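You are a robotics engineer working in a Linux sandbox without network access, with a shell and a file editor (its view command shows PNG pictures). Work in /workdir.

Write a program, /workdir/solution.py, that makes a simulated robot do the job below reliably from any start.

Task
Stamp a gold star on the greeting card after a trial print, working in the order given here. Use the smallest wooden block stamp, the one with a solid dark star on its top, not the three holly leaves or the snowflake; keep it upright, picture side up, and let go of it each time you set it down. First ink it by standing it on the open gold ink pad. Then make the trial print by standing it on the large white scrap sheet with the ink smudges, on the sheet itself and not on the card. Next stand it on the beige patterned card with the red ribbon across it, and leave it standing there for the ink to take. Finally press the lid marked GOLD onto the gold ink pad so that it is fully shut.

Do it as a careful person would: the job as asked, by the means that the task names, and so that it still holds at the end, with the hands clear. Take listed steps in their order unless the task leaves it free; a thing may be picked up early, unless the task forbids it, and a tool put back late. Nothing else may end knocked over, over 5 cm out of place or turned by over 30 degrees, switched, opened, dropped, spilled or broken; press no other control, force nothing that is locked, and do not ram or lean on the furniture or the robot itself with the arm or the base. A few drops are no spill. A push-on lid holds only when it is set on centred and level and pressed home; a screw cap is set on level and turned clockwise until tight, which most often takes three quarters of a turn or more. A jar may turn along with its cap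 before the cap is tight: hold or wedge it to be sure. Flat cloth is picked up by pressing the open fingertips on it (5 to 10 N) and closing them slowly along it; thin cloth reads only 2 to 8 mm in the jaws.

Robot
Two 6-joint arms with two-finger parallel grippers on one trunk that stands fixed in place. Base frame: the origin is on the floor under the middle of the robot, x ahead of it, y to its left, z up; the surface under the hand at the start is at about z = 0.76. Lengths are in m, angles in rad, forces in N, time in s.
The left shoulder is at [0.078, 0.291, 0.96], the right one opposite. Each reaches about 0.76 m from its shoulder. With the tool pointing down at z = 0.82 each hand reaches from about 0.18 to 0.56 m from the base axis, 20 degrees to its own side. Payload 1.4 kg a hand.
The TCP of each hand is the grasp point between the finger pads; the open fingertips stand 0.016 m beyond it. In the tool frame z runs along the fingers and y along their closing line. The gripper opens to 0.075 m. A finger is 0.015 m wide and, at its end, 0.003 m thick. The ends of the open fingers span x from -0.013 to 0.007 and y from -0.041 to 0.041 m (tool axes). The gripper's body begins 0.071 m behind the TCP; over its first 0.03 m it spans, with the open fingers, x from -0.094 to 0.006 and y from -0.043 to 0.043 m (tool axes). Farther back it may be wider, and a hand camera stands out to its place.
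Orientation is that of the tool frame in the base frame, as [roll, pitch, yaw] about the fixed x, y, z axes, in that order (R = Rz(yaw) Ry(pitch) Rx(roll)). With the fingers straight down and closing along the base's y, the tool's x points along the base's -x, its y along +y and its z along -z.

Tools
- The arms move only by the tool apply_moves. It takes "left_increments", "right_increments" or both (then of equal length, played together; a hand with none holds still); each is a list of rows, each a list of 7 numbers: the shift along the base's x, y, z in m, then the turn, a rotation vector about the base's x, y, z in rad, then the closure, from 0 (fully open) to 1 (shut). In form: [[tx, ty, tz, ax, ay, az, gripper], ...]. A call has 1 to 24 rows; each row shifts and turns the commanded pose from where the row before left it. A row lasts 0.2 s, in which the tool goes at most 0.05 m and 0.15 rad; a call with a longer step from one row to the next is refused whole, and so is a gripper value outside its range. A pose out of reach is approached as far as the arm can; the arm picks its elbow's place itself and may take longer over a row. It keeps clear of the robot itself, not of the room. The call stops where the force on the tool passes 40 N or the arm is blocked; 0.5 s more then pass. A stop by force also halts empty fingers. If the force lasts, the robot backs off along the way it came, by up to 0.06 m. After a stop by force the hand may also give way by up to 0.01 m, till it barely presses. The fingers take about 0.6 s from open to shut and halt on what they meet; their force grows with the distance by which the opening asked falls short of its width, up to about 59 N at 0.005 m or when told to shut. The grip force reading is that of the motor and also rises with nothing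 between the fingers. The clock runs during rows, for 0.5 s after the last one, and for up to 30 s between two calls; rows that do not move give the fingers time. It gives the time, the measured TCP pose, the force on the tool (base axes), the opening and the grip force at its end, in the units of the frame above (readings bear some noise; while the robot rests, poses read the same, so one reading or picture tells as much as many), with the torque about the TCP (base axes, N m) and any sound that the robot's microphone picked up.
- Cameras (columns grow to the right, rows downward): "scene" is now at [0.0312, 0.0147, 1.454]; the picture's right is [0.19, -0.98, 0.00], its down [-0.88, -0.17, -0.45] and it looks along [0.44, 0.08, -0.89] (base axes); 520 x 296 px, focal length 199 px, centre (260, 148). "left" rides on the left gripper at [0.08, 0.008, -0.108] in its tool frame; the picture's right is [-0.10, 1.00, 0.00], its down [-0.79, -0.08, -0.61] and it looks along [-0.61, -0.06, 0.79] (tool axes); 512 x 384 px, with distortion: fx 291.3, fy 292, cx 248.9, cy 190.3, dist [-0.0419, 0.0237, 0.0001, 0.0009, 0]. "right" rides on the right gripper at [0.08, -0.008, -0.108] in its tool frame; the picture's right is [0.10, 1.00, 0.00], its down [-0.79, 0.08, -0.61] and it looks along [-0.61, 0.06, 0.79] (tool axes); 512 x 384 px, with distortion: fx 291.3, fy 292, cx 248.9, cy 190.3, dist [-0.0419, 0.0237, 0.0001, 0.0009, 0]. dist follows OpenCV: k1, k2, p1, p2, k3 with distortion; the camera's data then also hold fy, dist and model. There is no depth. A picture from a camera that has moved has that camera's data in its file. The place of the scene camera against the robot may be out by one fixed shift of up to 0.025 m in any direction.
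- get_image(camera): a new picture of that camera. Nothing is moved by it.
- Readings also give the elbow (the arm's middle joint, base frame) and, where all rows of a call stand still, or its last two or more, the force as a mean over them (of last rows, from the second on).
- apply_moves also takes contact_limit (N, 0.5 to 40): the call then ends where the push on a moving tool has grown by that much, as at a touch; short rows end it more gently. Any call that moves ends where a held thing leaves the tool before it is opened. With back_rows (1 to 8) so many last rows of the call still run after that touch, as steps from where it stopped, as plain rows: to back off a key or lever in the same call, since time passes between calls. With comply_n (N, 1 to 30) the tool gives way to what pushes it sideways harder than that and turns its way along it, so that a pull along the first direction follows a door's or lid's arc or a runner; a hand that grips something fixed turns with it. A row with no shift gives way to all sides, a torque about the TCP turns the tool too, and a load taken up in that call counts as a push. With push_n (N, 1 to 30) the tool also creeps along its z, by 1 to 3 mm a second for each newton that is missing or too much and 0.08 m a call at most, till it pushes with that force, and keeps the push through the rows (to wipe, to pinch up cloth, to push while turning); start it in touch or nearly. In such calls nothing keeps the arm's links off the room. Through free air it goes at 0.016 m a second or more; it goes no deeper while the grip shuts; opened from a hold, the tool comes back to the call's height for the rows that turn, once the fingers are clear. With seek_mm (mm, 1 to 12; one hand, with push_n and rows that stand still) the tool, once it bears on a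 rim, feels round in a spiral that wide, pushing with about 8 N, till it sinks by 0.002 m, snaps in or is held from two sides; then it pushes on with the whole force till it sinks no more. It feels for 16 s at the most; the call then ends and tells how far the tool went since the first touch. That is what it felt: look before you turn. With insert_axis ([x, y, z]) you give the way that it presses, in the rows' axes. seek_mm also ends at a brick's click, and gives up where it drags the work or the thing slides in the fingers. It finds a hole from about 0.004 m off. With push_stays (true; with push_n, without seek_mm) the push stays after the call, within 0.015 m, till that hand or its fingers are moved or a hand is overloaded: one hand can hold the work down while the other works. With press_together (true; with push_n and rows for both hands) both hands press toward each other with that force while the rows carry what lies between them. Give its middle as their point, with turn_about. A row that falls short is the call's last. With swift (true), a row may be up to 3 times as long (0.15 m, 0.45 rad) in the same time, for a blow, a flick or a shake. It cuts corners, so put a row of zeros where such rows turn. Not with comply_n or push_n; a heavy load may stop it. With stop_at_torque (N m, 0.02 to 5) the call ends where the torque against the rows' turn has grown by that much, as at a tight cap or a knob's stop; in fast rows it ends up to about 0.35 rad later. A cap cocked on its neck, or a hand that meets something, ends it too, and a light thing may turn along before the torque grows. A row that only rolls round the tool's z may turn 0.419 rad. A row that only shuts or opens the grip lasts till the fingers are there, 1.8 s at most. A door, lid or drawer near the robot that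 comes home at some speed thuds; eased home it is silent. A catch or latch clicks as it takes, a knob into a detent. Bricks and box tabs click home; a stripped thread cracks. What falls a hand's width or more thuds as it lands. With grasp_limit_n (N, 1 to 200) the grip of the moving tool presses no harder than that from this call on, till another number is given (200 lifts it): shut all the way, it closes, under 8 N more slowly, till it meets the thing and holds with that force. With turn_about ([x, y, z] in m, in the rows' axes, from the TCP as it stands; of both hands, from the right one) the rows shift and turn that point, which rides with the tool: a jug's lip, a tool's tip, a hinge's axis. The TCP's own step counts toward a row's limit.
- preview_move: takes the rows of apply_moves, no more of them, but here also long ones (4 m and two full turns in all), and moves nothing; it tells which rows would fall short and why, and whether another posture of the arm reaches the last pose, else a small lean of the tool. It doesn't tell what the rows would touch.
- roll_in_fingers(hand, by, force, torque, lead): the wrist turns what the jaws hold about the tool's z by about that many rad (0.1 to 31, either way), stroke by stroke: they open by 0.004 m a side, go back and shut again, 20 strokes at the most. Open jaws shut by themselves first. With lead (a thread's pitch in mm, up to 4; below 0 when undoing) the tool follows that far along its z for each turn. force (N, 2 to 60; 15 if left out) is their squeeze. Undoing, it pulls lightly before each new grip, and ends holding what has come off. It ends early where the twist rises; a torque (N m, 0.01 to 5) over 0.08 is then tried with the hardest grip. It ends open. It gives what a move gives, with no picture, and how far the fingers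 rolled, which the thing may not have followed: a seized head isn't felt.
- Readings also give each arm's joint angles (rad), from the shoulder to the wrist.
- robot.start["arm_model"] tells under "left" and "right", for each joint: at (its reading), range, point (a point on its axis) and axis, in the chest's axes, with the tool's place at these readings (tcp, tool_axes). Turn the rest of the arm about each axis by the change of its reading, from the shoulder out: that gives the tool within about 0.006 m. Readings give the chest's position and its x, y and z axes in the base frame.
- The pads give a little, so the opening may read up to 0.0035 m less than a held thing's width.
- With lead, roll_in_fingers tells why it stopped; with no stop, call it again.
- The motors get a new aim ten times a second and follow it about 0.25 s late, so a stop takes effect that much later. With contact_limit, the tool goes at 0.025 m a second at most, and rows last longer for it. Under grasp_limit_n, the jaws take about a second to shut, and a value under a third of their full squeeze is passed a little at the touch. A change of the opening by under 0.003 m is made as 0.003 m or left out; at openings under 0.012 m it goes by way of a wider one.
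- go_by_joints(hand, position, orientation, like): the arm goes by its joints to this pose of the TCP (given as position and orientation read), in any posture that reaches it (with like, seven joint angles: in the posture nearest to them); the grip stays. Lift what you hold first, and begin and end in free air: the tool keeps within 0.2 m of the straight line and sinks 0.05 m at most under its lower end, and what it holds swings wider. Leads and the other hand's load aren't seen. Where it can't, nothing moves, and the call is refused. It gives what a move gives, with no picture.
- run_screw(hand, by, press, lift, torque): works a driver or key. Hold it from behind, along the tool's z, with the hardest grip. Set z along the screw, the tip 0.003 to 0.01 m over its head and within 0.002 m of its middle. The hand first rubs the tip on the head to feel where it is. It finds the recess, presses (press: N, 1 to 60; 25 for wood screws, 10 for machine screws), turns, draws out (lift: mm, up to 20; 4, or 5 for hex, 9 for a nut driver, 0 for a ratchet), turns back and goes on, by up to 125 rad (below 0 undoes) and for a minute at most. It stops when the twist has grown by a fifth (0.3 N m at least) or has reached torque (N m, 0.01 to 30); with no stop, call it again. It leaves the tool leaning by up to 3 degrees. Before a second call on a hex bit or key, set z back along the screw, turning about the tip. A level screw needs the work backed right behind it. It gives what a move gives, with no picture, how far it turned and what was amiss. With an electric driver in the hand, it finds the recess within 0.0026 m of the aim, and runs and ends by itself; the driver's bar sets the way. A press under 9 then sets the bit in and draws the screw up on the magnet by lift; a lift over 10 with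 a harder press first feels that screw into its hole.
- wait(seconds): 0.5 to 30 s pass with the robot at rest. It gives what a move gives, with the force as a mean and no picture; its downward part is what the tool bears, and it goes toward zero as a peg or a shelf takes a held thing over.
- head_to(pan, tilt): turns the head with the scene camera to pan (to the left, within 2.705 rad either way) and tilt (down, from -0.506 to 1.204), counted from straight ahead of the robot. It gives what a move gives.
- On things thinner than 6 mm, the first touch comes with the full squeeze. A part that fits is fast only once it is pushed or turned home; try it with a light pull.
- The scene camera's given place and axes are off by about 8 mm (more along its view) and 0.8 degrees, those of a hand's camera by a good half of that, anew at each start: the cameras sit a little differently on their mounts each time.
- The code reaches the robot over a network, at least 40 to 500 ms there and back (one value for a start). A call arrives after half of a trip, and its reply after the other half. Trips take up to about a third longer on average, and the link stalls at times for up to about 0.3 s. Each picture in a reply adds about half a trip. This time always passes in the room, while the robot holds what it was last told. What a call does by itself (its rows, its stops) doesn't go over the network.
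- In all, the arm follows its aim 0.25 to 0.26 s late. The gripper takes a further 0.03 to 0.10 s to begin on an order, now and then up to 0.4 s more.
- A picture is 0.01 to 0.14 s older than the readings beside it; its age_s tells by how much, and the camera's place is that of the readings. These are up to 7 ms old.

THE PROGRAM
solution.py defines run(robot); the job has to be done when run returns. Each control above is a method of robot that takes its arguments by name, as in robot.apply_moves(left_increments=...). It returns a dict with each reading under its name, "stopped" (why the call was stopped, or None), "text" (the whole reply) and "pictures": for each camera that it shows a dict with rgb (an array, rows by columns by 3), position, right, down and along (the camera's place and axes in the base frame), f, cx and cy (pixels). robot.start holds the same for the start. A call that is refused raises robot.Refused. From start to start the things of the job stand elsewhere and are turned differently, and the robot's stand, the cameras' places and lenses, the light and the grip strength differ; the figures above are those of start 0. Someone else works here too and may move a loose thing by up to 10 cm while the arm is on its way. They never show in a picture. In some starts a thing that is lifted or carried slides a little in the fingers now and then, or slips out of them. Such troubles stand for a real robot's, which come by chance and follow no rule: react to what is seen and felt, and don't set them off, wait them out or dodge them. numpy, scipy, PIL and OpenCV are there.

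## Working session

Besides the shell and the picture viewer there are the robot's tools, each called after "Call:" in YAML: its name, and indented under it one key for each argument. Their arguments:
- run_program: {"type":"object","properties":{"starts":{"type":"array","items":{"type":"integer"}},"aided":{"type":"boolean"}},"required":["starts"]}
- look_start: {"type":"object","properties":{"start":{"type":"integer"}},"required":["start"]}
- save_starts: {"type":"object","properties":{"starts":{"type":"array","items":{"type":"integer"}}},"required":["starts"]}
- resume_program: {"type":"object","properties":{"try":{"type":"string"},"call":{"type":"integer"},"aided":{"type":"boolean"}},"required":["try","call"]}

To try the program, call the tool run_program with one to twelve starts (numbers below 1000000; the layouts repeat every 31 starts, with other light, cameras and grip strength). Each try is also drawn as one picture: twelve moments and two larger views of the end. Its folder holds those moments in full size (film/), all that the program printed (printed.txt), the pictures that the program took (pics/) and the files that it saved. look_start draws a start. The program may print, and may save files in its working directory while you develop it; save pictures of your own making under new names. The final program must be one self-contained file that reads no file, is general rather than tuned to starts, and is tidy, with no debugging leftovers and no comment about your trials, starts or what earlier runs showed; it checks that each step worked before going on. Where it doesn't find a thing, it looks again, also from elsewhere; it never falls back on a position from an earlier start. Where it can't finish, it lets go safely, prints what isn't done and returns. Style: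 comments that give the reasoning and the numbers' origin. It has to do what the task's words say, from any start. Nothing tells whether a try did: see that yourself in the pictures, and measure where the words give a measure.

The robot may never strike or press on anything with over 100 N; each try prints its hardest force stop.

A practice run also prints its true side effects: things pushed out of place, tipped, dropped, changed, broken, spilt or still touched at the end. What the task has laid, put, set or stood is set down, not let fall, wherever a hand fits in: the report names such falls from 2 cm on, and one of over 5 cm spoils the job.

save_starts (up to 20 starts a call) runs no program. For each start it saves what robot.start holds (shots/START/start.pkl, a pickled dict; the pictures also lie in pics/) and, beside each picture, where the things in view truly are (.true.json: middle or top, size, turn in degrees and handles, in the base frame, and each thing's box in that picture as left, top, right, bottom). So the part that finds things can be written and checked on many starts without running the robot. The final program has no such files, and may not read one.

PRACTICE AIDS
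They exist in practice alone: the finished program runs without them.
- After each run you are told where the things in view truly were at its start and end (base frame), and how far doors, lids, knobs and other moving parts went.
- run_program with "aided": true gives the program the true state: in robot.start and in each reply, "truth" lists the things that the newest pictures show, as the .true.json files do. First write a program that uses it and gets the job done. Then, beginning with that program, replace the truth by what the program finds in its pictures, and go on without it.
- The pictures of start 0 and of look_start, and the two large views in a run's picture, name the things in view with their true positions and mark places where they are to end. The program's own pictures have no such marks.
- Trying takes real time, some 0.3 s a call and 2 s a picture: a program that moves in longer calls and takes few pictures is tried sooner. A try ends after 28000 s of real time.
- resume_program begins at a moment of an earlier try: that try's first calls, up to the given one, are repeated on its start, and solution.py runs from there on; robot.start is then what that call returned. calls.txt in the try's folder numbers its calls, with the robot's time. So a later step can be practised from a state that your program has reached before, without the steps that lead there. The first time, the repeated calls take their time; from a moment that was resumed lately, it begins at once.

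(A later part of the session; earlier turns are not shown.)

```bash
cd /workdir && cat dev/p3_job.py
```

```text
# ---------------------------------------------------------------- the job

CARRY = 0.038      # height of a carried thing's foot: 14 mm over the other stamps, and no higher
LEANS = (0.0, 0.15, 0.3, 0.42, 0.52, -0.15, -0.3)
ATTEMPTS = 8


class Grip(NamedTuple):
    hand: Hand
    heading: float
    lean: float
    forward: float  # of the thing's middle from the fingertips

    def on(self, thing, pose):
        """The tool's pose on the thing in this pose: square to it, nearest to the heading."""
        heading = self.heading + wrap(yaw_of(pose) - self.heading, thing.grip_period)
        tips = apply(pose, [0, 0, thing.grip_height + corner_drop(self.lean)]) - self.forward * toward(heading)
        return stance(tips, heading, self.lean)

    def peek(self, thing):
        """The shift that lets the camera see 2 cm of the sponge past a held lid, which else hides
        the pad. A leaning camera sees under the lid and needs less."""
        return shift(*toward(self.heading) * (0.022 - 0.035 * self.lean) * isinstance(thing, Lid))

    def resembles(self, other):
        return (self.hand is other.hand and self.forward == other.forward
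                and abs(wrap(self.heading - other.heading, np.pi)) < 0.5)


class Job:
    def __init__(self, robot):
        self.robot = robot
        self.hands = self.right, self.left = Hand(robot, "right"), Hand(robot, "left")
        self.hand = self.right  # the one at work; the other is parked
        self.stamp, self.pad, self.lid, self.card, self.blank = Stamp(), Pad(), Lid(), Card(), Blank()
        self.on_table = [self.lid, self.pad, self.card]  # these can gauge a hand
        self.grip = None    # the one last planned
        self.failed = []    # grips that went wrong in this step
        self.homes = {}     # where each thing last stood well, to put it back
        self.presses = 0    # tries to shut the lid since it was laid on

    # ------------------------------------------------------------ looking

    def ground(self, place):
        """Height of what a stamp at this place stands on."""
        return TABLE_Z + max([0.0] + [thing.height for thing in self.on_table if thing.covers(place)])

    def look(self, *wanted):
        """Take a picture and bring all that it shows up to date; wanted things that aren't where
        they were are searched for in it. True if all of these were found."""
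        hand = self.hand
        view = hand.view()
        if hand.load:
            self.check_load(view)
            view = view.without(inv(hand.mount) @ hand.hold, hand.load.corners())
        beside = view
        if self.stamp.pose is not None and hand.load is not self.stamp:
            beside = view.without(inv(hand.camera) @ self.stamp.pose, self.stamp.corners())
        # The nearest thing gauges the hand best, and the rest are then fitted with that gauge.
        flat = sorted((self.lid, self.pad, self.card),
                      key=lambda thing: 1.0 if thing.pose is None else apart(thing.pose, hand.pose))
        found = []
        for thing in flat + [self.stamp]:
            if thing is not hand.load and self.sight(view if thing is self.stamp else beside, thing,
                                                     thing in wanted, may_gauge=not found):
                found.append(thing)
        if self.blank in wanted and self.sight_blank(beside):
            found.append(self.blank)
        return all(thing in found for thing in wanted)

    def sight(self, view, thing, search, may_gauge):
        hand = self.hand
        guesses = []
        if thing.pose is not None and thing.share_in(view, inv(hand.camera) @ thing.pose) > (0.08 if search else 0.6):
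            guesses = [thing.pose]
        if search:
            guesses = itertools.chain(guesses, thing.guesses(view, hand.camera, TABLE_Z))
        for guess in guesses:
            if thing is self.stamp:
                prior = hand.expecting(self.ground(guess[:3, 3]), 0.008, 0.002)
            elif thing in self.on_table:
                prior = hand.expecting(TABLE_Z)
            else:
                prior = hand.expecting(guess[2, 3], 0.1, 0.01)
            pose = thing.fit(view, inv(hand.camera) @ guess, prior, expected=search and guess is thing.pose)
            # From farther than 0.45 m a pixel is too coarse to tell the things apart.
            if pose is None or np.linalg.norm(pose[:3, 3]) > 0.45:
                continue
            if may_gauge and thing in self.on_table and thing.share_in(view, pose) > 0.6:
                hand.gauge(pose)
            thing.pose = hand.camera @ pose
            return True
        return False

    def sight_blank(self, view):
        """Choose the place for the trial print that both arms reach best; on the way there, keep
        to it while it is still good."""
        hand, blank, others = self.hand, self.blank, (self.lid, self.pad, self.card)
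        if hand.load:
            points, room, shown = blank.survey(view, hand.camera, blank.pose[:3, 3], others)
            cost = np.linalg.norm(points - blank.pose[:3, 3], axis=2)
            good = (room > 0.034) & (shown > 0.25) & (cost < 0.025)  # the stamp's corners reach 23 mm
        if not hand.load or not good.any():
            points, room, shown = blank.survey(view, hand.camera, self.card.pose[:3, 3], others)
            cost = np.max([np.linalg.norm(points - each.arm.points[0], axis=2) for each in self.hands], 0)
            good = (room > 0.044) & (shown > 0.9)
        if good.any():
            blank.pose = frame(place=points[good][np.argmin(cost[good])])
        return good.any()

    def check_load(self, view):
        """See how the thing sits in the fingers: it can slide down and swing between the pads,
        but not twist."""
        hand = self.hand

        def prior(pose):
            hold = hand.mount @ pose
            return np.r_[(hand.pose @ (hold - hand.hold))[:3, 3] / [*[hand.load.grip_doubt] * 2, 0.005],
                         turn_of(hold[:3, :3] @ hand.hold[:3, :3].T) / [0.02, 0.06, 0.02]]

        if not hand.holds():
            raise Trouble(f"{hand.load.name} isn't in the fingers")
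        pose = hand.load.fit(view, inv(hand.mount) @ hand.hold, prior, expected=True)
        if pose is not None:
            hand.hold = hand.mount @ pose
        hand.load.pose = hand.pose @ hand.hold

    def travel(self, hand, target):
        """Bring an empty hand to a pose over the table, the other one out of its way."""
        if hand is not self.hand:
            self.hand.park()
        self.hand = hand
        hand.unpark()
        hand.rise(0.06)
        hand.glide(target)

    def vantages(self, hand, thing):
        """Where to look from: over the thing's last place, then all over the table with both hands."""
        if thing is self.blank:  # the sheet lies under the card; look at its near part first
            back = toward(hand.arm.bearing(self.card.pose))
            for distance in (0.18, 0.08):
                yield hand, hand.over(self.card.pose[:3, 3] - distance * back, 0.18)
        elif thing.pose is not None:
            for height, swing in ((0.11, 0.0), (0.18, 0.0), (0.15, 0.9), (0.15, -0.9)):
                yield hand, hand.over(thing.pose[:3, 3], height, swing)
        for swing in (0.0, 0.8):
            for x, y in ((0.34, -0.12), (0.46, -0.14), (0.36, 0.08), (0.48, 0.0), (0.32, -0.25), (0.46, -0.25)):
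                yield self.right, self.right.over(np.array([x, y, TABLE_Z]), 0.19, swing)
            for x, y in ((0.34, 0.18), (0.46, 0.16), (0.36, -0.04), (0.48, 0.04)):
                yield self.left, self.left.over(np.array([x, y, TABLE_Z]), 0.19, -swing)

    def find(self, thing, hand):
        if thing is self.blank and self.card.pose is None:
            self.find(self.card, hand)
        for hand, pose in self.vantages(hand, thing):
            if pose is None:
                continue
            try:
                self.travel(hand, pose)
            except OutOfReach:
                continue
            unknown = [other for other in (*self.on_table, self.stamp) if other.pose is None]
            if unknown:
                self.look(*unknown)
            if self.look(thing):
                return
        raise Defeat(f"{thing.name} was not found")

    # ------------------------------------------------------------ carrying

    def seat(self, thing, place, yaw):
        """The thing's pose when set down; only the lid has to be square to its place."""
        if thing is self.lid and place is self.pad:
            yaw += wrap(yaw_of(place.pose) - yaw, np.pi)
            return upright(apply(place.pose, [0, 0, place.ledge]), yaw)
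        return upright(apply(place.pose, [0, 0, place.height]), yaw)

    def crowding(self, thing, pose):
        """How far the open fingertips in this pose are from having 6 mm of room, from 0 to 1."""
        tips = np.array([[x, y * (thing.grip_opening / 2 + 0.002), 0.016] for x in (-0.01, 0.006) for y in (-1, 1)])
        others = [other for other in (self.lid, self.pad, self.stamp)
                  if other is not thing and not other.covers(thing.pose[:3, 3])]
        return np.mean([any(other.covers(apply(pose, tips), margin).any() for other in others)
                        for margin in (0.0, 0.002, 0.004, 0.006)])

    def plan(self, thing, place):
        """The grip that takes the thing and sets it on its place with most ease, at both ends."""
        def merit(grip, pose):
            arm, tool = grip.hand.arm, grip.on(thing, pose)
            ease = min(arm.ease(tool), arm.ease(grip.peek(thing) @ raised(tool, 0.045)))
            return ease - 0.1 * abs(wrap(grip.heading - arm.bearing(tool))) if ease > 0.1 else -np.inf

        plans = []
        for hand, lean, forward in itertools.product(self.hands, LEANS, thing.grip_places):
            takings = [Grip(hand, heading, lean, forward)
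                       for heading in yaw_of(thing.pose) + np.arange(0, 6.2, thing.grip_period)]
            taking_merit, taking = max(((merit(grip, thing.pose) - 2 * self.crowding(thing, grip.on(thing, thing.pose))
                                         - sum(map(grip.resembles, self.failed)), grip) for grip in takings),
                                       key=lambda pair: pair[0])
            if taking_merit == -np.inf:
                continue
            for swing in (-1.5, 0.0, 1.5):
                seat = self.seat(thing, place, hand.arm.bearing(place.pose) + swing)
                setting = taking._replace(heading=yaw_of(seat))
                cost = 0.5 * abs(lean) + 10 * abs(forward) + 0.1 * (hand is not self.hand)
                plans.append((taking_merit + merit(setting, seat) - cost, taking, setting))
        best = max(plans, key=lambda plan: plan[0], default=[-np.inf])
        if best[0] == -np.inf:
            raise Trouble(f"no hand reaches both {thing.name} and {place.name}")
        self.grip = best[1]
        return best[1:]

    def close_in(self, thing, aim, height, tolerance, watch=True):
        """Glide to `height` over the tool pose that `aim` gives, looking at the thing after each
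        move, until it is that near: the joints' friction leaves each move a millimetre or two off."""
        hand, held_up = self.hand, 0
        for slack in np.linspace(1, 2.2, 11):
            target = raised(aim(), height)
            if hand.ease(target) < 0.05:
                raise OutOfReach(f"{thing.name} is out of reach for this grip")
            hand.glide(target, 0.012)
            if watch and not self.look(thing):
                raise OutOfSight(f"{thing.name} is no longer where it was")
            target = raised(aim(), height)
            off = apply(target, TIPS) - apply(hand.pose, TIPS)
            twist = np.linalg.norm(between(hand.pose, target)[3:])
            if max(np.hypot(*off[:2]) / tolerance, abs(off[2]) / (0.002 + height / 6),
                   twist / (0.015 + 5 * tolerance)) < slack:
                return
            if np.hypot(*off[:2]) > 0.015 and tolerance < 0.005:
                raise OutOfSight(f"{thing.name} has been moved")
            held_up = held_up + 1 if off[2] < -0.006 else 0
            if held_up == 3:
                raise OutOfReach(f"something is in the way at {thing.name}")
        raise Trouble(f"the hand didn't settle at {thing.name}")

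    def approach(self, thing, grip):
        """Bring the open fingers to just over the thing."""
        self.travel(grip.hand, raised(grip.on(thing, thing.pose), 0.06))
        grip.hand.open(thing.grip_opening)
        for height, tolerance in ((0.05, 0.008), (0.022, 0.002)):
            self.close_in(thing, lambda: grip.on(thing, thing.pose), height, tolerance)

    def take(self, thing, grip):
        hand = grip.hand

        def aim():
            return grip.on(thing, thing.pose)

        self.approach(thing, grip)
        self.failed.append(grip)  # till it has proved good
        self.close_in(thing, aim, 0.0, 0.003, watch=False)  # from so low its top is seen too flat
        if not (thing is self.lid and self.lid_is_raised()):
            self.homes[thing] = thing.pose
        hand.shut(25)
        # The pads centre the thing and turn it square; along them it stays where it stood.
        hand.load, hand.hold = thing, inv(aim()) @ thing.pose
        hand.hold[[0, 2], 3] = (inv(hand.pose) @ thing.pose)[[0, 2], 3]
        self.look()
        self.failed.pop()
        self.lift()

    def lift(self):
        hand = self.hand
        hand.rise(CARRY + apply(hand.pose, TIPS)[2] - (hand.pose @ hand.hold)[2, 3])

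    def set_down(self, pose):
        hand = self.hand
        hand.glide(pose @ inv(hand.hold), 0.004)
        hand.land()
        hand.load.pose = hand.pose @ hand.hold
        hand.open(hand.load.grip_opening)
        hand.rise(0.08)

    def bring(self, place, grip):
        """Carry the load to just over its place, and give the pose in which it is to stand there."""
        hand = self.hand
        thing = hand.load
        yaw = grip.heading + yaw_of(hand.pose @ hand.hold) - heading_of(hand.pose)

        def aim():
            return grip.peek(thing) @ self.seat(thing, place, yaw) @ inv(hand.hold)

        for _ in range(3):
            try:
                self.close_in(place, aim, TABLE_Z + CARRY - self.seat(thing, place, yaw)[2, 3], 0.008)
                # So low, the stamp's shadow would pass for something lying on the sheet.
                self.close_in(place, aim, thing.hover, 0.004, watch=place is not self.blank)
                return self.seat(thing, place, yaw)
            except OutOfSight:
                self.lift()
                self.look_round(place)
        raise Trouble(f"{place.name} keeps out of sight")

    def look_round(self, place):
        """Seek a place that has been moved by up to 10 cm, keeping the load low."""
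        hand, middle = self.hand, self.hand.pose
        for ahead, aside in ((0, 0), (-0.06, 0), (-0.11, 0), (-0.04, 0.07), (-0.04, -0.07), (0.06, 0)):
            pose = shift(*turn(UP * heading_of(middle)) @ [ahead, aside, 0]) @ middle
            if hand.ease(pose) > 0.1:
                hand.glide(pose, 0.012)
                if self.look(place):
                    return
        raise Trouble(f"{place.name} is no longer where it was")

    def fetch(self, thing, place):
        """Look closely at both with the hand that will do it and take the thing. Gives the grip
        as it is to be at the place."""
        hand = self.hand
        for _ in range(3):
            if not (place is self.pad and self.lid_is_raised()):
                self.find(place, hand)
            self.find(thing, hand)
            taking, setting = self.plan(thing, place)
            hand = taking.hand
            if hand is self.hand and hand.gauged:
                break
        self.take(thing, taking)
        return setting

    def recover(self):
        """Get the hand empty and up: what it still holds goes back to where it stood."""
        hand = self.hand
        if hand.load and hand.holds():
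            home = self.homes[hand.load]
            self.lift()
            hand.glide(raised(home, TABLE_Z + CARRY - home[2, 3]) @ inv(hand.hold), 0.012)
            self.set_down(home)
        elif hand.closure == 1.0:
            hand.open(max(hand.opening + 0.008, 0.02))
        hand.rise(0.08)

    # ------------------------------------------------------------ the stamp

    def stamp_is_on(self, place):
        """Look whether the stamp stands on its place, star up and clear of the place's edges."""
        if not self.look(self.stamp):
            self.find(self.stamp, self.hand)
        if place is not self.blank and not self.look(place):
            self.find(place, self.hand)
        return bool(place.covers(self.stamp.pose[:3, 3], -0.02)) and tilt_of(self.stamp.pose) < 0.1

    def stand_stamp(self, place):
        grip = self.fetch(self.stamp, place)
        self.set_down(self.bring(place, grip))
        self.robot.wait(seconds=2)  # for the ink
        if not self.stamp_is_on(place):
            raise Trouble(f"the stamp doesn't stand on {place.name}")

    def keep_stamp_on_card(self):
        self.find(self.card, self.hand)
        if not self.stamp_is_on(self.card):
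            self.stand_stamp(self.card)

    # ------------------------------------------------------------ the lid

    def lid_is_raised(self):
        """Whether it was last seen on the pad or partly so: over the pad's place, or else clearly
        off the table, as when both have been moved."""
        lid = self.lid
        return lid not in self.on_table and bool(self.pad.covers(lid.pose[:3, 3]) or lid.pose[2, 3] > TABLE_Z + 0.005)

    def lid_lies_square(self):
        """Whether easing can get it in: on the lip it tilts by up to 3 degrees, and with a wall
        on the sponge by 4 to 7."""
        return self.lid_is_raised() and tilt_of(self.lid.pose) < 0.12

    def under_lid(self):
        """The pad's pose as the lid on it gives it; unpressed, the lid's rim lies 9 to 10 mm high."""
        return upright(self.lid.pose[:3, 3] - 0.0095 * UP, yaw_of(self.lid.pose))

    def lay_lid(self):
        """Lay the lid on the pad's lip; the last stretch is blind, as the lid hides the pad. In the
        very middle of its play the lid would catch before it is home, so it goes on 2 mm ahead."""
        grip = self.fetch(self.lid, self.pad)
        hand = self.hand
        self.on_table = [self.pad, self.card]
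        seat = shift(*0.002 * toward(grip.heading)) @ self.bring(self.pad, grip)
        for height in (self.lid.hover, 0.012, 0.009, 0.005):  # the lip stands 5 mm over the seat
            hand.glide(raised(seat, height) @ inv(hand.hold), 0.004)
        self.lid.pose = hand.pose @ hand.hold
        hand.open(FULL_OPENING)
        self.presses = 0
        return grip

    def pinch_lid(self, grip):
        """The lid has under 1 mm of play on the lip, less than the arm can aim. But lid and base
        are equally wide, so a pinch round both squares them."""
        hand, lid = self.hand, self.lid
        # The base juts out under the lid's high side, so the fingers keep to that side. So slight
        # a tilt may be misread, and the second try takes the other one.
        aside = toward(grip.heading + np.pi / 2)
        aside *= np.sign(lid.pose[:3, 2] @ aside) * (0.0013 if self.presses == 1 else -0.0013)

        def aim():
            return shift(*aside) @ grip.on(lid, self.under_lid())

        self.close_in(lid, aim, 0.009, 0.0018)
        for _ in range(2):
            hand.glide(aim(), 0.004)
        hand.shut(10)
        hand.open(FULL_OPENING)

    def slide_lid(self, grip):
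        """A lid that is off lengthwise hangs down at the end that juts out. Moved uphill by more
        than it can be off, it meets the lip with that end and falls in."""
        hand, lid = self.hand, self.lid
        ahead = toward(grip.heading)
        slope = lid.pose[:3, 2] @ ahead
        if abs(slope) > 0.018 or self.presses:  # half the least slope that it has on the lip
            self.close_in(lid, lambda: grip.on(lid, raised(self.under_lid(), 0.0105)), 0.0, 0.003)
            hand.shut(10)
            goal = shift(*-0.007 * np.sign(slope) * ahead) @ raised(hand.pose, 0.0005)  # borne, not rubbed
            for _ in range(2):
                hand.glide(goal, 0.002)
            hand.open(FULL_OPENING)

    def press_lid(self):
        """Press it with the shut fingertips, as upright as the reach allows. A lid that is dragged
        to and fro in its play catches before it is home, so the tips come down on a slant across
        it and hold it against the lip: on the near side, since they also tend that way."""
        hand, lid = self.hand, self.lid
        hand.rise(0.06)
        if not self.look(lid):
            raise OutOfSight(f"{lid.name} is no longer where it was")
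        bearing = hand.arm.bearing(lid.pose)
        across = toward(yaw_of(lid.pose) + np.pi / 2)
        drift = -0.018 * np.sign(across @ toward(bearing)) * across

        def aim():
            return stance(apply(lid.pose, [0, 0, lid.height + corner_drop(lean)]) - drift / 2, bearing, lean)

        for lean in np.arange(0, 0.65, 0.05):
            if min(hand.ease(raised(aim(), up)) for up in (0.0, 0.05)) > 0.7:
                break
        hand.shut(25)
        self.close_in(lid, aim, 0.04, 0.008)
        self.close_in(lid, aim, 0.018, 0.004)
        hand.sink(apply(aim(), TIPS)[2] + 0.003)
        hand.press(26, drift)  # push fits take 6 to 30 N; at 33 the arm stops as blocked
        hand.rise(0.07)

    def shut_pad(self):
        if any(hand.snaps for hand in self.hands):
            return
        self.find(self.lid, self.hand)
        if self.lid_lies_square() and self.presses < 3:
            self.pad.pose = self.under_lid()
            grip = self.plan(self.lid, self.pad)[0]
            self.approach(self.lid, grip)
        else:
            grip = self.lay_lid()
            if not (self.look(self.lid) and self.lid_lies_square()):
                raise Trouble(f"{self.lid.name} doesn't lie square on the pad")
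        self.pinch_lid(grip)
        self.slide_lid(grip)
        self.presses += 1
        self.press_lid()
        if not self.hand.snaps:
            raise Trouble(f"{self.lid.name} didn't snap home")

    # ------------------------------------------------------------ the whole

    def prepare(self):
        for hand in self.hands:
            first = View(self.robot.start["pictures"][hand.side])
            hand.rise(HIGH)
            hand.swing_to(0.0)
            mount = find_mount([first, hand.view()], hand.mount)
            hand.mount = hand.mount if mount is None else mount
        self.left.park()

    def withdraw(self):
        for hand in self.hands:
            hand.park()
            hand.open(FULL_OPENING)

    def attempt(self, step, *arguments):
        self.failed.clear()
        for _ in range(ATTEMPTS):
            self.grip = None
            try:
                self.recover()
                return step(*arguments)
            except Trouble as trouble:
                print(f"Beginning again: {trouble}.")
                self.hand.gauged = False  # a wrong gauge may be the cause
                if isinstance(trouble, OutOfReach) and self.grip:
                    self.failed.append(self.grip)
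        raise Defeat("it went wrong too often")


def run(robot):
    job = Job(robot)
    steps = [("ready the hands", job.prepare),
             ("ink the stamp", job.stand_stamp, job.pad),
             ("make the trial print", job.stand_stamp, job.blank),
             ("stamp the card", job.stand_stamp, job.card),
             ("shut the ink pad", job.shut_pad),
             ("see that the stamp is still on the card", job.keep_stamp_on_card)]
    try:
        while steps:
            job.attempt(*steps[0][1:])
            steps.pop(0)
        print("Done: the stamp stands on the card and the ink pad is shut.")
    except Defeat as defeat:
        print(f"Giving up, as {defeat}. Not done: {', '.join(step[0] for step in steps)}.")
    try:
        job.attempt(job.withdraw)
    except Defeat:
        print("The hands could not be withdrawn.")
```

```bash
cd /workdir && cat dev/dbg.py dev/sm.sh dev/lg.sh dev/t_why.py dev/t_rp.py dev/rp.py dev/res.py dev/build.sh; nproc
```

```text
# ======== dev only
np.set_printoptions(precision=1,suppress=True,linewidth=200)
class Spy:
    def __init__(s,robot):
        s.r=robot;s.start=robot.start;s.Refused=robot.Refused;s.n=0;s.truth={};s.log=[];s.upd(robot.start)
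    def upd(s,r):
        for t in r.get('truth',[]) or []: s.truth[t['name']]=t
    def __getattr__(s,k):
        f=getattr(s.r,k)
        def g(**kw):
            r=f(**kw);s.n+=1;s.upd(r)
            if k!='get_image':
                extra=[l for l in r['text'].split('\n') if not l.startswith(('t:','left_','right_','chest','head','right joints','left joints'))]
                opts={a:b for a,b in kw.items() if 'increments' not in a}
                side='left' if 'left_increments' in kw else 'right'
                if extra or opts or VERB: LOG('   #%d t=%.1f'%(s.n,r['t']),opts,np.array(r[side+'_position'])*1000,r[side+'_ft_force'],r[side+'_width'],extra)
            return r
        return g
VERB=False
_f=open('log.txt','w')
def LOG(*a):
    print(*a,file=_f);_f.flush()
def P(p): return None if p is None else '[%.1f %.1f %.1f y%.1f t%.1f]'%(*(p[:3,3]*1000-[0,0,760]),np.degrees(yaw_of(p)),np.degrees(tilt_of(p)))
def _wrap(cls,name,fmt):
    f=getattr(cls,name)
    def g(self,*a,**k):
        try: r=f(self,*a,**k)
        except Exception as e:
            if name in('look',): LOG('  ',name,'RAISES',e)
            raise
        m=fmt(self,r,*a,**k)
        if m: LOG(m)
        return r
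    setattr(cls,name,g)
def _look(j,r,*w):
    h=j.hand;tp=apply(h.pose,TIPS)*1000-[0,0,760]
    return ' #%d %s tips %s h%.0f sag %s d%.1f %s %s %s'%(j.robot.n,h.side[0],tp,np.degrees(heading_of(h.pose)),np.degrees(h.sag[:2]),h.drop*1000,'OK' if r else 'MISS',
        ' '.join('%s %s q%s'%(type(t).__name__,P(t.pose),np.round(np.array(getattr(t,'quality',()),float),2).tolist()) for t in w),
        'load %s hold %s q%s'%(P(h.load.pose),h.hold[:3,3]*1000,np.round(np.array(h.load.quality,float),2).tolist()) if h.load else '')
_wrap(Job,'look',_look)
_wrap(Job,'plan',lambda j,r,t,p:'PLAN %s -> %s: %s lean %.2f take %.0f set %.0f fwd %.3f'%(t.name,p.name,r[0].hand.side,r[0].lean,np.degrees(r[0].heading),np.degrees(r[1].heading),r[0].forward))
_wrap(Job,'close_in',lambda j,r,t,a,h,tol,**k:'  closed in %.3f off %s'%(h,(apply(raised(a(),h),TIPS)-apply(j.hand.pose,TIPS))*1000))
_print=print
def print(*a,**k):
    if 'file' not in k: LOG('PRINT',*a)
    _print(*a,**k)

def rel(j):
    T=j.robot.truth
    if 'gold ink pad lid' not in T or 'gold ink pad' not in T: return ''
    l,p=T['gold ink pad lid'],T['gold ink pad']
    d=turn(UP*-heading_of(j.hand.pose))@(np.array(l['centre'])-p['centre'])*1000
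    return 'TRUE lid-pad %s dyaw %.0f tilt %s z %s pad %s %s'%(d[:2],wrap(l['yaw']-p['yaw'],180),l['tilt'],l['foot_top_z'],p['centre'][:2],p['yaw'])
_wrap(Job,'look',lambda j,r,*w:'        '+rel(j) if j.lid in w and j.lid not in j.on_table and j.robot.truth else None)
_wrap(Hand,'sink',lambda h,r,z:'  sunk to %.1f of %.1f'%(apply(h.pose,TIPS)[2]*1000-760,z*1000-760))
for _n in ('lay_lid','pinch_lid','slide_lid','press_lid','recover','set_down'): _wrap(Job,_n,lambda j,r,*a,_n=_n:'DONE '+_n)
_wrap(Job,'stamp_is_on',lambda j,r,p:'STAMP ON %s %s rel %s'%(p.name,r,P(raised(inv(p.pose)@j.stamp.pose,0.76))))

import pickle
_sf=open('states.pkl','wb')
_look0=Job.look
def _look1(j,*w):
    h=j.hand;T=dict(stamp=j.stamp,pad=j.pad,lid=j.lid,card=j.card,blank=j.blank);N={id(v):k for k,v in T.items()}
    st=dict(n=j.robot.n+1,side=h.side,read=h.read,sag=h.sag,drop=h.drop,mount=h.mount,gauged=h.gauged,opening=h.opening,load=N.get(id(h.load)),hold=None if h.hold is None else h.hold.copy(),
        poses={k:v.pose for k,v in T.items()},on_table=[N[id(t)] for t in j.on_table],wanted=[N[id(t)] for t in w])
    st['ok']=None
    try:
        st['ok']=_look0(j,*w);return st['ok']
    finally:
        st['after']={k:v.pose for k,v in T.items()};st['truth']=dict(j.robot.truth);st['hold2']=h.hold;pickle.dump(st,_sf);_sf.flush()
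Job.look=_look1
_run=run
def run(robot):
    pickle.dump({k:v for k,v in robot.start.items()},open('start.pkl','wb'))
    _run(Spy(robot))
_wrap(Hand,'land',lambda h,r:'  landed foot z %.1f'%((h.pose@h.hold)[2,3]*1000-760))
def _fin(j,r):
    if j.robot.truth:
        j.robot.get_image(camera=j.hand.side);return 'FINAL '+rel(j)
_wrap(Job,'press_lid',_fin)
_sl=Job.slide_lid
def _sl1(j,g):
    LOG('SLOPE %.3f side %.3f'%(j.lid.pose[:3,2]@toward(g.heading),j.lid.pose[:3,2]@toward(g.heading+np.pi/2)));n=j.robot.n
    _sl(j,g)
    if j.robot.n>n: LOG('SLID')
Job.slide_lid=_sl1
#!/bin/bash
# short summary of runs
for r in "$@"; do echo "== $r"; python3 - $r <<'P'
import sys,re
L=open(sys.argv[1]+'/log.txt').read().split('\n');want=False;land=[];on=[]
for l in L:
    if l.startswith(('DONE lay_lid','DONE slide_lid')): want=l[5:8]
    if 'TRUE' in l and want and not l.startswith('FINAL'): print('  ',want,l.strip()[13:].split(' pad')[0]);want=False
    if 'landed' in l: land.append(l.split()[-1])
    if l.startswith('STAMP ON'): on.append(l.split(' rel ')[0].split()[-1][0]+l.split(' rel ')[1].split(' y')[0]+']')
    if re.search("PRINT|FINAL|SLOPE|SLID",l): print('  ',l.split(' pad [')[0][:150])
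    elif l.startswith("   #") and not l.endswith("[]"): print('  ',l.strip()[:230])
print('   landed',*land,'on',*on)
P
done
#!/bin/bash
# usage: lg.sh rundir [from-pattern] [width]
grep -A2000 -m1 "${2:-.}" $1/log.txt | grep -v grasp_limit | sed -e 's/ sag \[[^]]*\] d[-0-9.]*//' | cut -c1-${3:-150}
# usage: t_why.py run n... : shows every fit of the wanted things in these looks; pictures in view/why.png
import sys;run_=sys.argv[1];ns=list(map(int,sys.argv[2:]))
exec(open('dev/rp.py').read())
S=states(run_);ims=[]
_fe=fit_edges
for n in ns:
    j,w=rebuild(run_,S[n]);rec=[]
    def fit_edges(view,pose,edges,prior,reaches):
        r=_fe(view,pose,edges,prior,reaches);t=edges.__self__
        if t in w:
            q=t.quality=();ok=t.shows(view,r[0]) if r[1]>0.5 else None
            rec.append((r[1],view,t,r[0],pose))
            if len(rec)<=3 or r[1]>0.6: print(n,type(t).__name__,len(reaches),P(j.hand.camera@pose),'->',P(j.hand.camera@r[0]),'met %.2f seen %.2f'%r[1:],ok,np.round(t.quality,2))
        return r
    try: print(n,j.look(*w))
    except Trouble as e: print(e)
    if rec:
        m,view,t,pose,p0=max(rec[:8],key=lambda r:r[0])
        im=draw(view,t,rec[0][4],col=(0,0,255));ims.append(draw(view,t,pose,im=im)[:480,160:860])
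while len(ims)%2: ims.append(ims[0]*0)
cv2.imwrite('view/why.png',np.vstack([np.hstack(ims[i:i+2]) for i in range(0,len(ims),2)]))
# replay looks of runs; print those whose outcome differs / fails. usage: t_rp.py filter run...
import sys;flt=sys.argv[1];runs=sys.argv[2:]
exec(open('dev/rp.py').read())
import time
for run in runs:
    for n,st in states(run).items():
        if not eval(flt): continue
        j,w=rebuild(run,st);t=time.time()
        try: ok=j.look(*w)
        except Trouble as e: ok=str(e)
        print(run[5:],n,st['ok'],'->',ok,*['%s %s was %s %s'%(k,P(getattr(j,k).pose),P(st['after'][k]),np.round(np.array(getattr(getattr(j,k),'quality',()),float),2)) for k in st['wanted']],'hold %s %s'%(j.hand.hold[:3,3]*1000,np.round(np.array(j.hand.load.quality,float),2)[:2]) if st['load'] else '','%.1fs'%(time.time()-t))
# offline replay of single looks: states(run), rebuild(run,st) -> job,wanted
import sys,json,pickle,types; sys.path.insert(0,'dev')
from pp import files
exec(''.join(open('dev/'+f).read() for f in ('p1_vision.py','p2_arm.py','p3_job.py')))
np.set_printoptions(precision=2,suppress=True,linewidth=170)
def P(p): return None if p is None else '[%.1f %.1f %.1f y%.1f t%.1f]'%(*(p[:3,3]*1000-[0,0,760]),np.degrees(yaw_of(p)),np.degrees(tilt_of(p)))
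def states(run):
    out={};f=open(run+'/states.pkl','rb')
    while True:
        try: s=pickle.load(f)
        except EOFError: return out
        out[s['n']]=s
def picture(run,n):
    f=files(run)[n];j=json.load(open(f[:-4]+'.json'));j['rgb']=cv2.imread(f)[...,::-1];return j
def rebuild(run,st):
    r=types.SimpleNamespace(start=pickle.load(open(run+'/start.pkl','rb')))
    r.get_image=lambda camera:{'pictures':{camera:picture(run,st['n'])}}
    j=Job(r);h=j.hand=getattr(j,st['side'])
    for k in ('read','sag','drop','mount','gauged','opening','hold'): setattr(h,k,st[k])
    h.load=getattr(j,st['load']) if st['load'] else None
    for k,v in st['poses'].items(): getattr(j,k).pose=v
    j.on_table=[getattr(j,k) for k in st['on_table']]
    return j,[getattr(j,k) for k in st['wanted']]
def draw(view,thing,pose,sc=2,im=None,col=(0,255,0)):
    if im is None:
        im=cv2.resize(np.clip(view.rgb*(0.6+0.4*view.free[...,None])*1.3,0,255).astype(np.uint8)[...,::-1],None,fx=sc,fy=sc,interpolation=cv2.INTER_CUBIC)
    for p in view.pixels(apply(pose,thing.edges(inv(pose)[:3,3])[:,:3])): cv2.circle(im,tuple(int(v) for v in (p+0.5)*sc),1,col,-1)
    return im

# ======== dev: rebuild a Job when resuming
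import types
def resumed(robot,rundir,call):
    S={};f=open('/workdir/'+rundir+'/states.pkl','rb')
    while True:
        try: s=pickle.load(f);S[s['n']]=s
        except EOFError: break
    st=S[max(n for n in S if n<=call)]
    now=robot.start;spy=Spy(robot);spy.start=pickle.load(open('/workdir/'+rundir+'/start.pkl','rb'));spy.n=call
    j=Job(spy)
    for h in j.hands:
        o=[S[n] for n in S if n<=call and S[n]['side']==h.side]
        if o:
            for k in ('sag','drop','mount','gauged'): setattr(h,k,o[-1][k])
        h.note(now);h.aim=h.read;h.parked=h.side!=st['side'];h.closure=max(0,1-h.opening/0.075) if h.opening>0.001 else 1.0
    h=j.hand=getattr(j,st['side'])
    for k,v in st['after'].items(): getattr(j,k).pose=v
    j.on_table=[getattr(j,k) for k in st['on_table']]
    return j
#!/bin/bash
# usage: build.sh parts...
cd /workdir; cat dev/p1_vision.py dev/p2_arm.py "$@" > solution.py; python3 -c "import ast;ast.parse(open('solution.py').read())"
2
```

```bash
cd /workdir && dev/sm.sh runs/037_* runs/036_* | cut -c1-170
```

```text
== runs/037_start0
   lay [ 5.  -0.6] dyaw 1 tilt 3 z [0.767, 0.783]
   SLOPE 0.047 side 0.001
   SLID
   sli [0. 0.] dyaw -1 tilt 0 z [0.769, 0.781]
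   #164 t=306.6 {} [463.2 -56.1 795.6] [-0.9, -1.5, 13.6] 0.0 ['heard: snap']
   FINAL TRUE lid-pad [0. 0.] dyaw -1 tilt 0 z [0.767, 0.779]
   PRINT Done: the stamp stands on the card and the ink pad is shut.
   landed 15.8 5.1 2.1 on T[-1.2 0.3 15.6] T[1.6 -0.3 0.2] T[-0.6 -0.9 1.2] T[0.5 -1.3 1.0]
== runs/037_start1
   lay [ 5.4 -0.3] dyaw 1 tilt 3 z [0.767, 0.783]
   SLOPE 0.057 side 0.013
   SLID
   sli [0. 0.] dyaw 0 tilt 0 z [0.769, 0.781]
   #182 t=321.8 {} [ 494.4 -113.4  793.9] [-1.0, -1.5, 11.0] 0.0 ['heard: snap']
   FINAL TRUE lid-pad [0. 0.] dyaw -1 tilt 0 z [0.767, 0.779]
   PRINT Done: the stamp stands on the card and the ink pad is shut.
   landed 16.7 3.7 3.0 on T[-2.1 -0.7 15.5] T[-0.1 -1.2 -0.0] T[0.5 -1.9 1.2] T[1.9 -2.0 1.0]
== runs/037_start10
   lay [0. 0.] dyaw 0 tilt 0 z [0.769, 0.781]
   SLOPE 0.001 side 0.002
   sli [ 0.3 -1. ] dyaw 0 tilt 0 z [0.769, 0.781]
   #170 t=290.9 {} [489.1 -55.8 794.9] [-0.4, -1.7, 10.9] 0.0 ['heard: snap']
   FINAL TRUE lid-pad [0. 0.] dyaw 0 tilt 0 z [0.767, 0.779]
   PRINT Done: the stamp stands on the card and the ink pad is shut.
   landed 15.5 7.5 3.0 on T[-0.4 1.4 15.8] T[0.4 -1.6 0.3] T[-1.1 0.3 1.2] T[0.3 -0.0 0.9]
== runs/037_start11
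   lay [0. 0.] dyaw -1 tilt 0 z [0.769, 0.781]
   SLOPE 0.008 side -0.002
   sli [0. 0.] dyaw -1 tilt 0 z [0.769, 0.781]
   #186 t=346.8 {} [523.4 -75.1 793.9] [-0.4, -1.2, 11.4] 0.0 ['heard: snap']
   FINAL TRUE lid-pad [0. 0.] dyaw 0 tilt 0 z [0.767, 0.779]
   PRINT Done: the stamp stands on the card and the ink pad is shut.
   landed 16.5 7.3 1.9 on T[0.3 -0.7 15.5] T[2.8 2.9 0.1] T[-0.8 1.0 1.3] T[0.5 0.8 1.0]
== runs/037_start3
   lay [3.8 4.2] dyaw 0 tilt 7 z [0.764, 0.789]
   PRINT Beginning again: the GOLD lid doesn't lie square on the pad.
   SLOPE 0.072 side 0.107
   SLID
   sli [2.7 5.2] dyaw -1 tilt 7 z [0.764, 0.789]
   FINAL TRUE lid-pad [-1.7  6.9] dyaw 0 tilt 7 z [0.763, 0.789]
   PRINT Beginning again: the GOLD lid didn't snap home.
   SLOPE 0.074 side 0.113
   SLID
   sli [3.7 5.2] dyaw 0 tilt 7 z [0.764, 0.789]
   FINAL TRUE lid-pad [-0.5  5. ] dyaw 0 tilt 4 z [0.767, 0.787]
   PRINT Beginning again: the GOLD lid didn't snap home.
   SLOPE 0.042 side 0.062
   SLID
   sli [0. 0.] dyaw 1 tilt 0 z [0.769, 0.781]
   #261 t=516.8 {} [414.1 -79.8 793.3] [-1.5, -0.9, 15.8] 0.0 ['heard: snap']
   FINAL TRUE lid-pad [0. 0.] dyaw 1 tilt 0 z [0.767, 0.779]
   PRINT Done: the stamp stands on the card and the ink pad is shut.
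   landed 16.4 4.5 2.3 on T[-0.9 1.1 15.6] T[1.9 0.8 0.3] T[0.2 1.0 1.1] T[1.1 0.7 1.0]
== runs/037_start4
   lay [ 4.9 -4.1] dyaw 0 tilt 7 z [0.764, 0.789]
   SLOPE 0.085 side -0.083
   SLID
   sli [ 3.3 -5.4] dyaw 1 tilt 7 z [0.764, 0.789]
   FINAL TRUE lid-pad [-0.2 -6.7] dyaw 0 tilt 7 z [0.763, 0.789]
   PRINT Beginning again: the GOLD lid didn't snap home.
   SLOPE 0.085 side -0.083
   SLID
   sli [ 4.1 -4.2] dyaw 1 tilt 7 z [0.764, 0.789]
   FINAL TRUE lid-pad [-0.2 -6.7] dyaw 1 tilt 7 z [0.763, 0.789]
   PRINT Beginning again: the GOLD lid didn't snap home.
   SLOPE 0.086 side -0.084
   SLID
   sli [ 4.1 -4.1] dyaw 0 tilt 7 z [0.764, 0.789]
   FINAL TRUE lid-pad [-1.  -6.2] dyaw 0 tilt 7 z [0.764, 0.789]
   PRINT Beginning again: the GOLD lid didn't snap home.
   lay [ 3.4 -1.2] dyaw 0 tilt 3 z [0.767, 0.783]
   SLOPE 0.061 side 0.023
   SLID
   sli [-1.2  0.7] dyaw 0 tilt 0 z [0.769, 0.781]
   #336 t=618.2 {} [477.2 -80.9 796.1] [2.9, 2.2, 11.6] 0.0 ['heard: snap']
   FINAL TRUE lid-pad [0. 0.] dyaw 0 tilt 0 z [0.767, 0.779]
   PRINT Done: the stamp stands on the card and the ink pad is shut.
   landed 14.5 4.1 2.3 on T[1.7 2.7 15.6] T[0.6 -1.1 0.3] T[-0.1 -1.5 1.3] T[1.2 -1.7 1.0]
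== runs/037_start6
   lay [0. 0.] dyaw 0 tilt 0 z [0.769, 0.781]
   SLOPE 0.011 side 0.031
   sli [-1.  -0.1] dyaw 0 tilt 0 z [0.769, 0.781]
   #171 t=333.0 {} [545.5 -87.3 791. ] [-4.1, 0.1, 11.8] 0.0 ['heard: snap']
   FINAL TRUE lid-pad [0. 0.] dyaw 1 tilt 0 z [0.767, 0.779]
   PRINT Done: the stamp stands on the card and the ink pad is shut.
   landed 15.2 2.3 1.9 on T[-0.7 -0.2 15.6] T[1.9 0.5 0.4] T[-3.3 1.8 1.0] T[-1.7 1.5 1.1]
== runs/037_start7
   PRINT Beginning again: the gold ink pad is no longer where it was.
   PRINT Beginning again: the GOLD lid is no longer where it was.
   PRINT Beginning again: the GOLD lid is no longer where it was.
   PRINT Beginning again: the GOLD lid is no longer where it was.
   PRINT Beginning again: the GOLD lid is no longer where it was.
   PRINT Beginning again: the GOLD lid is no longer where it was.
   PRINT Beginning again: the GOLD lid is no longer where it was.
   PRINT Beginning again: the GOLD lid is no longer where it was.
   PRINT Giving up, as it went wrong too often. Not done: shut the ink pad, see that the stamp is still on the card.
   landed 14.8 3.6 2.0 15.3 on T[-1.3 2.5 16.0] T[2.9 0.8 0.5] T[-1.1 0.6 1.5]
== runs/036_start2
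   lay [0. 0.] dyaw 0 tilt 0 z [0.769, 0.781]
   #177 t=331.6 {} [ 552.1 -101.   785.6] [-4.1, -1.3, 0.7] 0.075 ['heard: snap']
   sli [0. 0.] dyaw 0 tilt 0 z [0.769, 0.781]
   PRINT Done: the stamp stands on the card and the ink pad is shut.
   landed 15.0 2.8 1.1 on T[-0.1 0.4 15.6] T[0.5 -0.9 0.1] T[1.8 -1.7 1.0] T[3.1 -1.9 1.0]
== runs/036_start24
   lay [0.1 1. ] dyaw 1 tilt 0 z [0.769, 0.781]
   sli [0. 0.] dyaw 1 tilt 0 z [0.769, 0.781]
   #196 t=360.4 {} [508.6 -74.4 792.9] [0.6, -1.0, 14.0] 0.0 ['heard: snap']
   PRINT Done: the stamp stands on the card and the ink pad is shut.
   landed 16.5 1.2 2.9 on T[2.0 0.6 15.5] T[1.0 -1.5 -0.1] T[0.4 -1.3 1.2] T[1.8 -1.8 1.0]
== runs/036_start5
   lay [ 3. -2.] dyaw 0 tilt 4 z [0.767, 0.787]
   sli [0. 0.] dyaw 1 tilt 0 z [0.769, 0.781]
   #172 t=314.4 {} [443.2 -46.3 793. ] [1.2, -0.5, 12.0] 0.0 ['heard: snap']
   PRINT Done: the stamp stands on the card and the ink pad is shut.
   landed 17.9 3.0 2.0 on T[1.1 -1.8 15.5] T[3.5 -1.1 0.2] T[-2.1 2.2 1.2] T[-1.0 2.0 0.9]
== runs/036_start8
   lay [2. 2.] dyaw 0 tilt 4 z [0.767, 0.787]
   sli [2. 1.] dyaw 0 tilt 2 z [0.768, 0.783]
   PRINT Beginning again: the GOLD lid didn't snap home.
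   sli [0. 0.] dyaw 1 tilt 0 z [0.769, 0.781]
   #235 t=427.3 {} [512.3 -63.1 792.4] [-1.4, -1.3, 15.7] 0.0 ['heard: snap']
   PRINT Done: the stamp stands on the card and the ink pad is shut.
   landed 14.8 2.3 2.9 on T[-1.6 2.6 15.6] T[1.2 0.6 0.1] T[0.6 -1.0 1.0] T[3.1 -1.0 -0.1]
```

```bash
cd /workdir && dev/lg.sh runs/037_start3 "PLAN the GOLD" 200 | head -90
```

```text
PLAN the GOLD lid -> the gold ink pad: right lean 0.00 take 85 set 85 fwd 0.000
 #119 r tips [436.3 -82.8 117.5] h30 OK Pad [426.8 -70.0 0.0 y87.0 t0.0] q[0.99, 1.0, 0.58, 0.64, 0.95, 1.0, 0.86] 
 #121 r tips [327.  -73.1 108.4] h40 OK Lid [317.0 -68.4 0.0 y86.8 t0.0] q[1.0, 0.99, 0.77, 0.67] 
PLAN the GOLD lid -> the gold ink pad: right lean 0.00 take 87 set 87 fwd 0.000
 #125 r tips [316.5 -68.4  53. ] h87 OK Lid [315.6 -71.2 0.0 y86.6 t0.0] q[1.0, 1.0, 0.77, 0.68] 
  closed in 0.050 off [-0.9 -2.8 -1. ]
 #127 r tips [314.9 -70.5  23.7] h87 OK Lid [315.6 -70.8 0.0 y86.7 t0.0] q[1.0, 1.0, 0.8, 0.68] 
  closed in 0.022 off [ 0.7 -0.3  0.3]
  closed in 0.000 off [0.2 1.  0. ]
 #130 r tips [315.2 -72.    1.9] h86 OK  load [315.2 -70.9 0.2 y86.6 t0.0] hold [ 0.8  0.1 17.6] q[0.97, 0.82, 0.8, 0.69]
 #133 r tips [425.8 -57.   39.6] h86 OK Pad [426.0 -73.1 -0.4 y86.6 t0.2] q[1.0, 0.28, 0.55, 0.63, 0.96, 1.0, 0.87] load [425.7 -55.8 37.9 y86.1 t0.3] hold [ 0.8  0.2 17.7] q[0.93, 0.82, 0.79, 0.68]
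  closed in 0.031 off [ 1.5  4.6 -0.4]
 #135 r tips [428.  -51.7  34.3] h86 OK Pad [425.3 -70.5 -0.6 y86.8 t0.2] q[1.0, 0.26, 0.54, 0.63, 0.95, 1.0, 0.88] load [427.9 -50.5 32.7 y86.5 t0.4] hold [ 0.8  0.2 17.7] q[0.91, 0.82, 0.79, 0.68]
  closed in 0.026 off [-1.4  2.  -0.2]
DONE lay_lid
 #141 r tips [424.3 -69.9  12.8] h87 OK Lid [424.0 -68.4 10.7 y86.9 t7.2] q[0.94, 0.93, 0.81, 0.68] 
        TRUE lid-pad [3.8 4.2] dyaw 0 tilt 7 z [0.764, 0.789] pad [0.43, -0.07] 90.0
PRINT Beginning again: the GOLD lid doesn't lie square on the pad.
DONE recover
 #144 r tips [424.1 -67.9 110.6] h33 OK Lid [423.3 -67.7 11.5 y86.8 t6.6] q[1.0, 1.0, 0.78, 0.68] 
        TRUE lid-pad [-1.2  5.5] dyaw 0 tilt 7 z [0.764, 0.789] pad [0.43, -0.07] 90.0
PLAN the GOLD lid -> the gold ink pad: right lean 0.00 take 87 set 87 fwd 0.000
 #148 r tips [423.6 -67.7  64.3] h87 OK Lid [423.6 -68.7 11.7 y87.2 t7.4] q[0.84, 1.0, 0.79, 0.68] 
        TRUE lid-pad [3.7 4.2] dyaw 0 tilt 7 z [0.764, 0.789] pad [0.43, -0.07] 90.0
  closed in 0.050 off [-0.2 -0.8 -0.7]
 #150 r tips [424.1 -67.7  37. ] h87 OK Lid [423.8 -68.4 11.3 y86.9 t7.8] q[0.9, 1.0, 0.79, 0.68] 
        TRUE lid-pad [3.8 4.2] dyaw 0 tilt 7 z [0.764, 0.789] pad [0.43, -0.07] 90.0
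  closed in 0.022 off [-0.5 -0.5 -1.8]
 #152 r tips [425.5 -68.   13.2] h87 OK Lid [424.2 -68.8 10.6 y86.8 t7.4] q[0.94, 0.95, 0.81, 0.69] 
        TRUE lid-pad [3.8 4.2] dyaw 0 tilt 7 z [0.764, 0.789] pad [0.43, -0.07] 90.0
  closed in 0.009 off [ 0.  -0.8 -1.2]
DONE pinch_lid
SLOPE 0.072 side 0.107
 #158 r tips [423.1 -70.2   9.7] h87 OK Lid [423.5 -68.5 11.5 y86.3 t7.4] q[0.93, 0.9, 0.8, 0.69] 
        TRUE lid-pad [3.8 4.2] dyaw -1 tilt 7 z [0.764, 0.789] pad [0.43, -0.07] 90.0
 #160 r tips [423.6 -69.   13.1] h87 OK Lid [423.4 -68.0 11.5 y86.4 t7.2] q[0.9, 0.92, 0.81, 0.69] 
        TRUE lid-pad [3.8 4.2] dyaw -1 tilt 7 z [0.764, 0.789] pad [0.43, -0.07] 90.0
  closed in 0.000 off [-0.2  1.   1.5]
DONE slide_lid
SLID
 #166 r tips [425.2 -74.7  59.3] h86 OK Lid [424.9 -76.3 15.6 y87.0 t8.1] q[0.87, 1.0, 0.79, 0.69] 
        TRUE lid-pad [2.7 5.2] dyaw -1 tilt 7 z [0.764, 0.789] pad [0.431, -0.075] 90.0
 #169 r tips [433.2 -74.9  69.5] h32 OK Lid [423.5 -72.2 11.4 y86.2 t6.6] q[1.0, 0.91, 0.77, 0.68] 
        TRUE lid-pad [-2.7  5.2] dyaw -1 tilt 7 z [0.764, 0.789] pad [0.431, -0.075] 90.0
  closed in 0.040 off [-1.8  3.1 -6.1]
 #171 r tips [432.5 -71.2  43.1] h31 OK Lid [423.5 -69.4 12.1 y86.6 t6.7] q[1.0, 0.87, 0.78, 0.68] 
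        TRUE lid-pad [-2.7  5.2] dyaw -1 tilt 7 z [0.764, 0.789] pad [0.431, -0.075] 90.0
  closed in 0.018 off [-1.1  2.2 -1.1]
  sunk to 25.8 of 27.0
DONE press_lid
FINAL TRUE lid-pad [-1.7  6.9] dyaw 0 tilt 7 z [0.763, 0.789] pad [0.424, -0.075] 90.0
PRINT Beginning again: the GOLD lid didn't snap home.
DONE recover
 #187 r tips [425.1 -69.5 114.2] h32 OK Lid [415.0 -68.7 11.7 y87.2 t6.6] q[1.0, 0.97, 0.76, 0.68] 
        TRUE lid-pad [-1.6  6.9] dyaw 0 tilt 7 z [0.763, 0.789] pad [0.424, -0.075] 90.0
PLAN the GOLD lid -> the gold ink pad: right lean 0.00 take 87 set 87 fwd 0.000
 #191 r tips [414.7 -68.8  66.2] h87 OK Lid [416.5 -72.6 13.0 y87.5 t7.9] q[0.82, 1.0, 0.78, 0.68] 
        TRUE lid-pad [4.7 5.3] dyaw 0 tilt 7 z [0.763, 0.789] pad [0.424, -0.075] 90.0
  closed in 0.050 off [ 1.6 -3.6 -1.2]
 #193 r tips [415.8 -71.9  37.3] h88 OK Lid [417.6 -73.7 11.9 y87.0 t7.5] q[0.85, 1.0, 0.8, 0.68] 
        TRUE lid-pad [4.8 5.2] dyaw 0 tilt 7 z [0.763, 0.789] pad [0.424, -0.075] 90.0
 #195 r tips [415.8 -73.1  36.3] h87 OK Lid [417.6 -73.5 11.8 y87.0 t7.3] q[0.85, 1.0, 0.8, 0.68] 
        TRUE lid-pad [4.7 5.2] dyaw 0 tilt 7 z [0.763, 0.789] pad [0.424, -0.075] 90.0
  closed in 0.022 off [ 1.6 -0.3 -0.6]
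 #197 r tips [416.5 -71.9  12.5] h87 OK Lid [416.7 -71.9 10.6 y86.9 t7.7] q[0.92, 0.92, 0.8, 0.68] 
        TRUE lid-pad [4.7 5.2] dyaw 0 tilt 7 z [0.763, 0.789] pad [0.424, -0.075] 90.0
  closed in 0.009 off [-1.2  0.  -0.5]
DONE pinch_lid
SLOPE 0.074 side 0.113
 #203 r tips [416.5 -72.5  10. ] h87 OK Lid [418.9 -72.4 10.6 y86.4 t7.4] q[0.98, 0.89, 0.8, 0.69] 
        TRUE lid-pad [4.7 5.3] dyaw 0 tilt 7 z [0.763, 0.789] pad [0.427, -0.075] 90.0
 #205 r tips [419.4 -71.3  13.7] h86 OK Lid [419.6 -72.4 10.9 y86.4 t7.5] q[0.91, 0.93, 0.81, 0.69] 
        TRUE lid-pad [4.7 5.3] dyaw 0 tilt 7 z [0.763, 0.789] pad [0.427, -0.075] 90.0
  closed in 0.000 off [ 0.2 -1.1  0.2]
DONE slide_lid
SLID
 #211 r tips [418.2 -79.1  58.9] h87 OK Lid [418.4 -80.3 10.5 y86.2 t7.4] q[0.93, 1.0, 0.79, 0.68] 
        TRUE lid-pad [3.7 5.2] dyaw 0 tilt 7 z [0.764, 0.789] pad [0.426, -0.081] 90.0
 #214 r tips [426.7 -79.2  62.8] h32 OK Lid [419.0 -77.3 11.2 y86.4 t6.7] q[1.0, 0.9, 0.77, 0.68] 
        TRUE lid-pad [-2.2  6. ] dyaw 0 tilt 7 z [0.764, 0.789] pad [0.426, -0.081] 90.0
  closed in 0.040 off [0.2 2.2 0.3]
 #216 r tips [425.8 -76.7  39.1] h32 OK Lid [418.7 -75.1 12.5 y86.7 t6.8] q[1.0, 0.86, 0.78, 0.68] 
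        TRUE lid-pad [-2.2  6. ] dyaw 0 tilt 7 z [0.764, 0.789] pad [0.426, -0.081] 90.0
  closed in 0.018 off [0.6 1.8 3.2]
  sunk to 28.2 of 27.4
DONE press_lid
FINAL TRUE lid-pad [-0.5  5. ] dyaw 0 tilt 4 z [0.767, 0.787] pad [0.417, -0.08] 90.0
PRINT Beginning again: the GOLD lid didn't snap home.
DONE recover
 #231 r tips [420.  -76.4 107.2] h32 OK Lid [410.9 -73.8 11.6 y86.8 t2.8] q[0.91, 0.96, 0.76, 0.67] 
```

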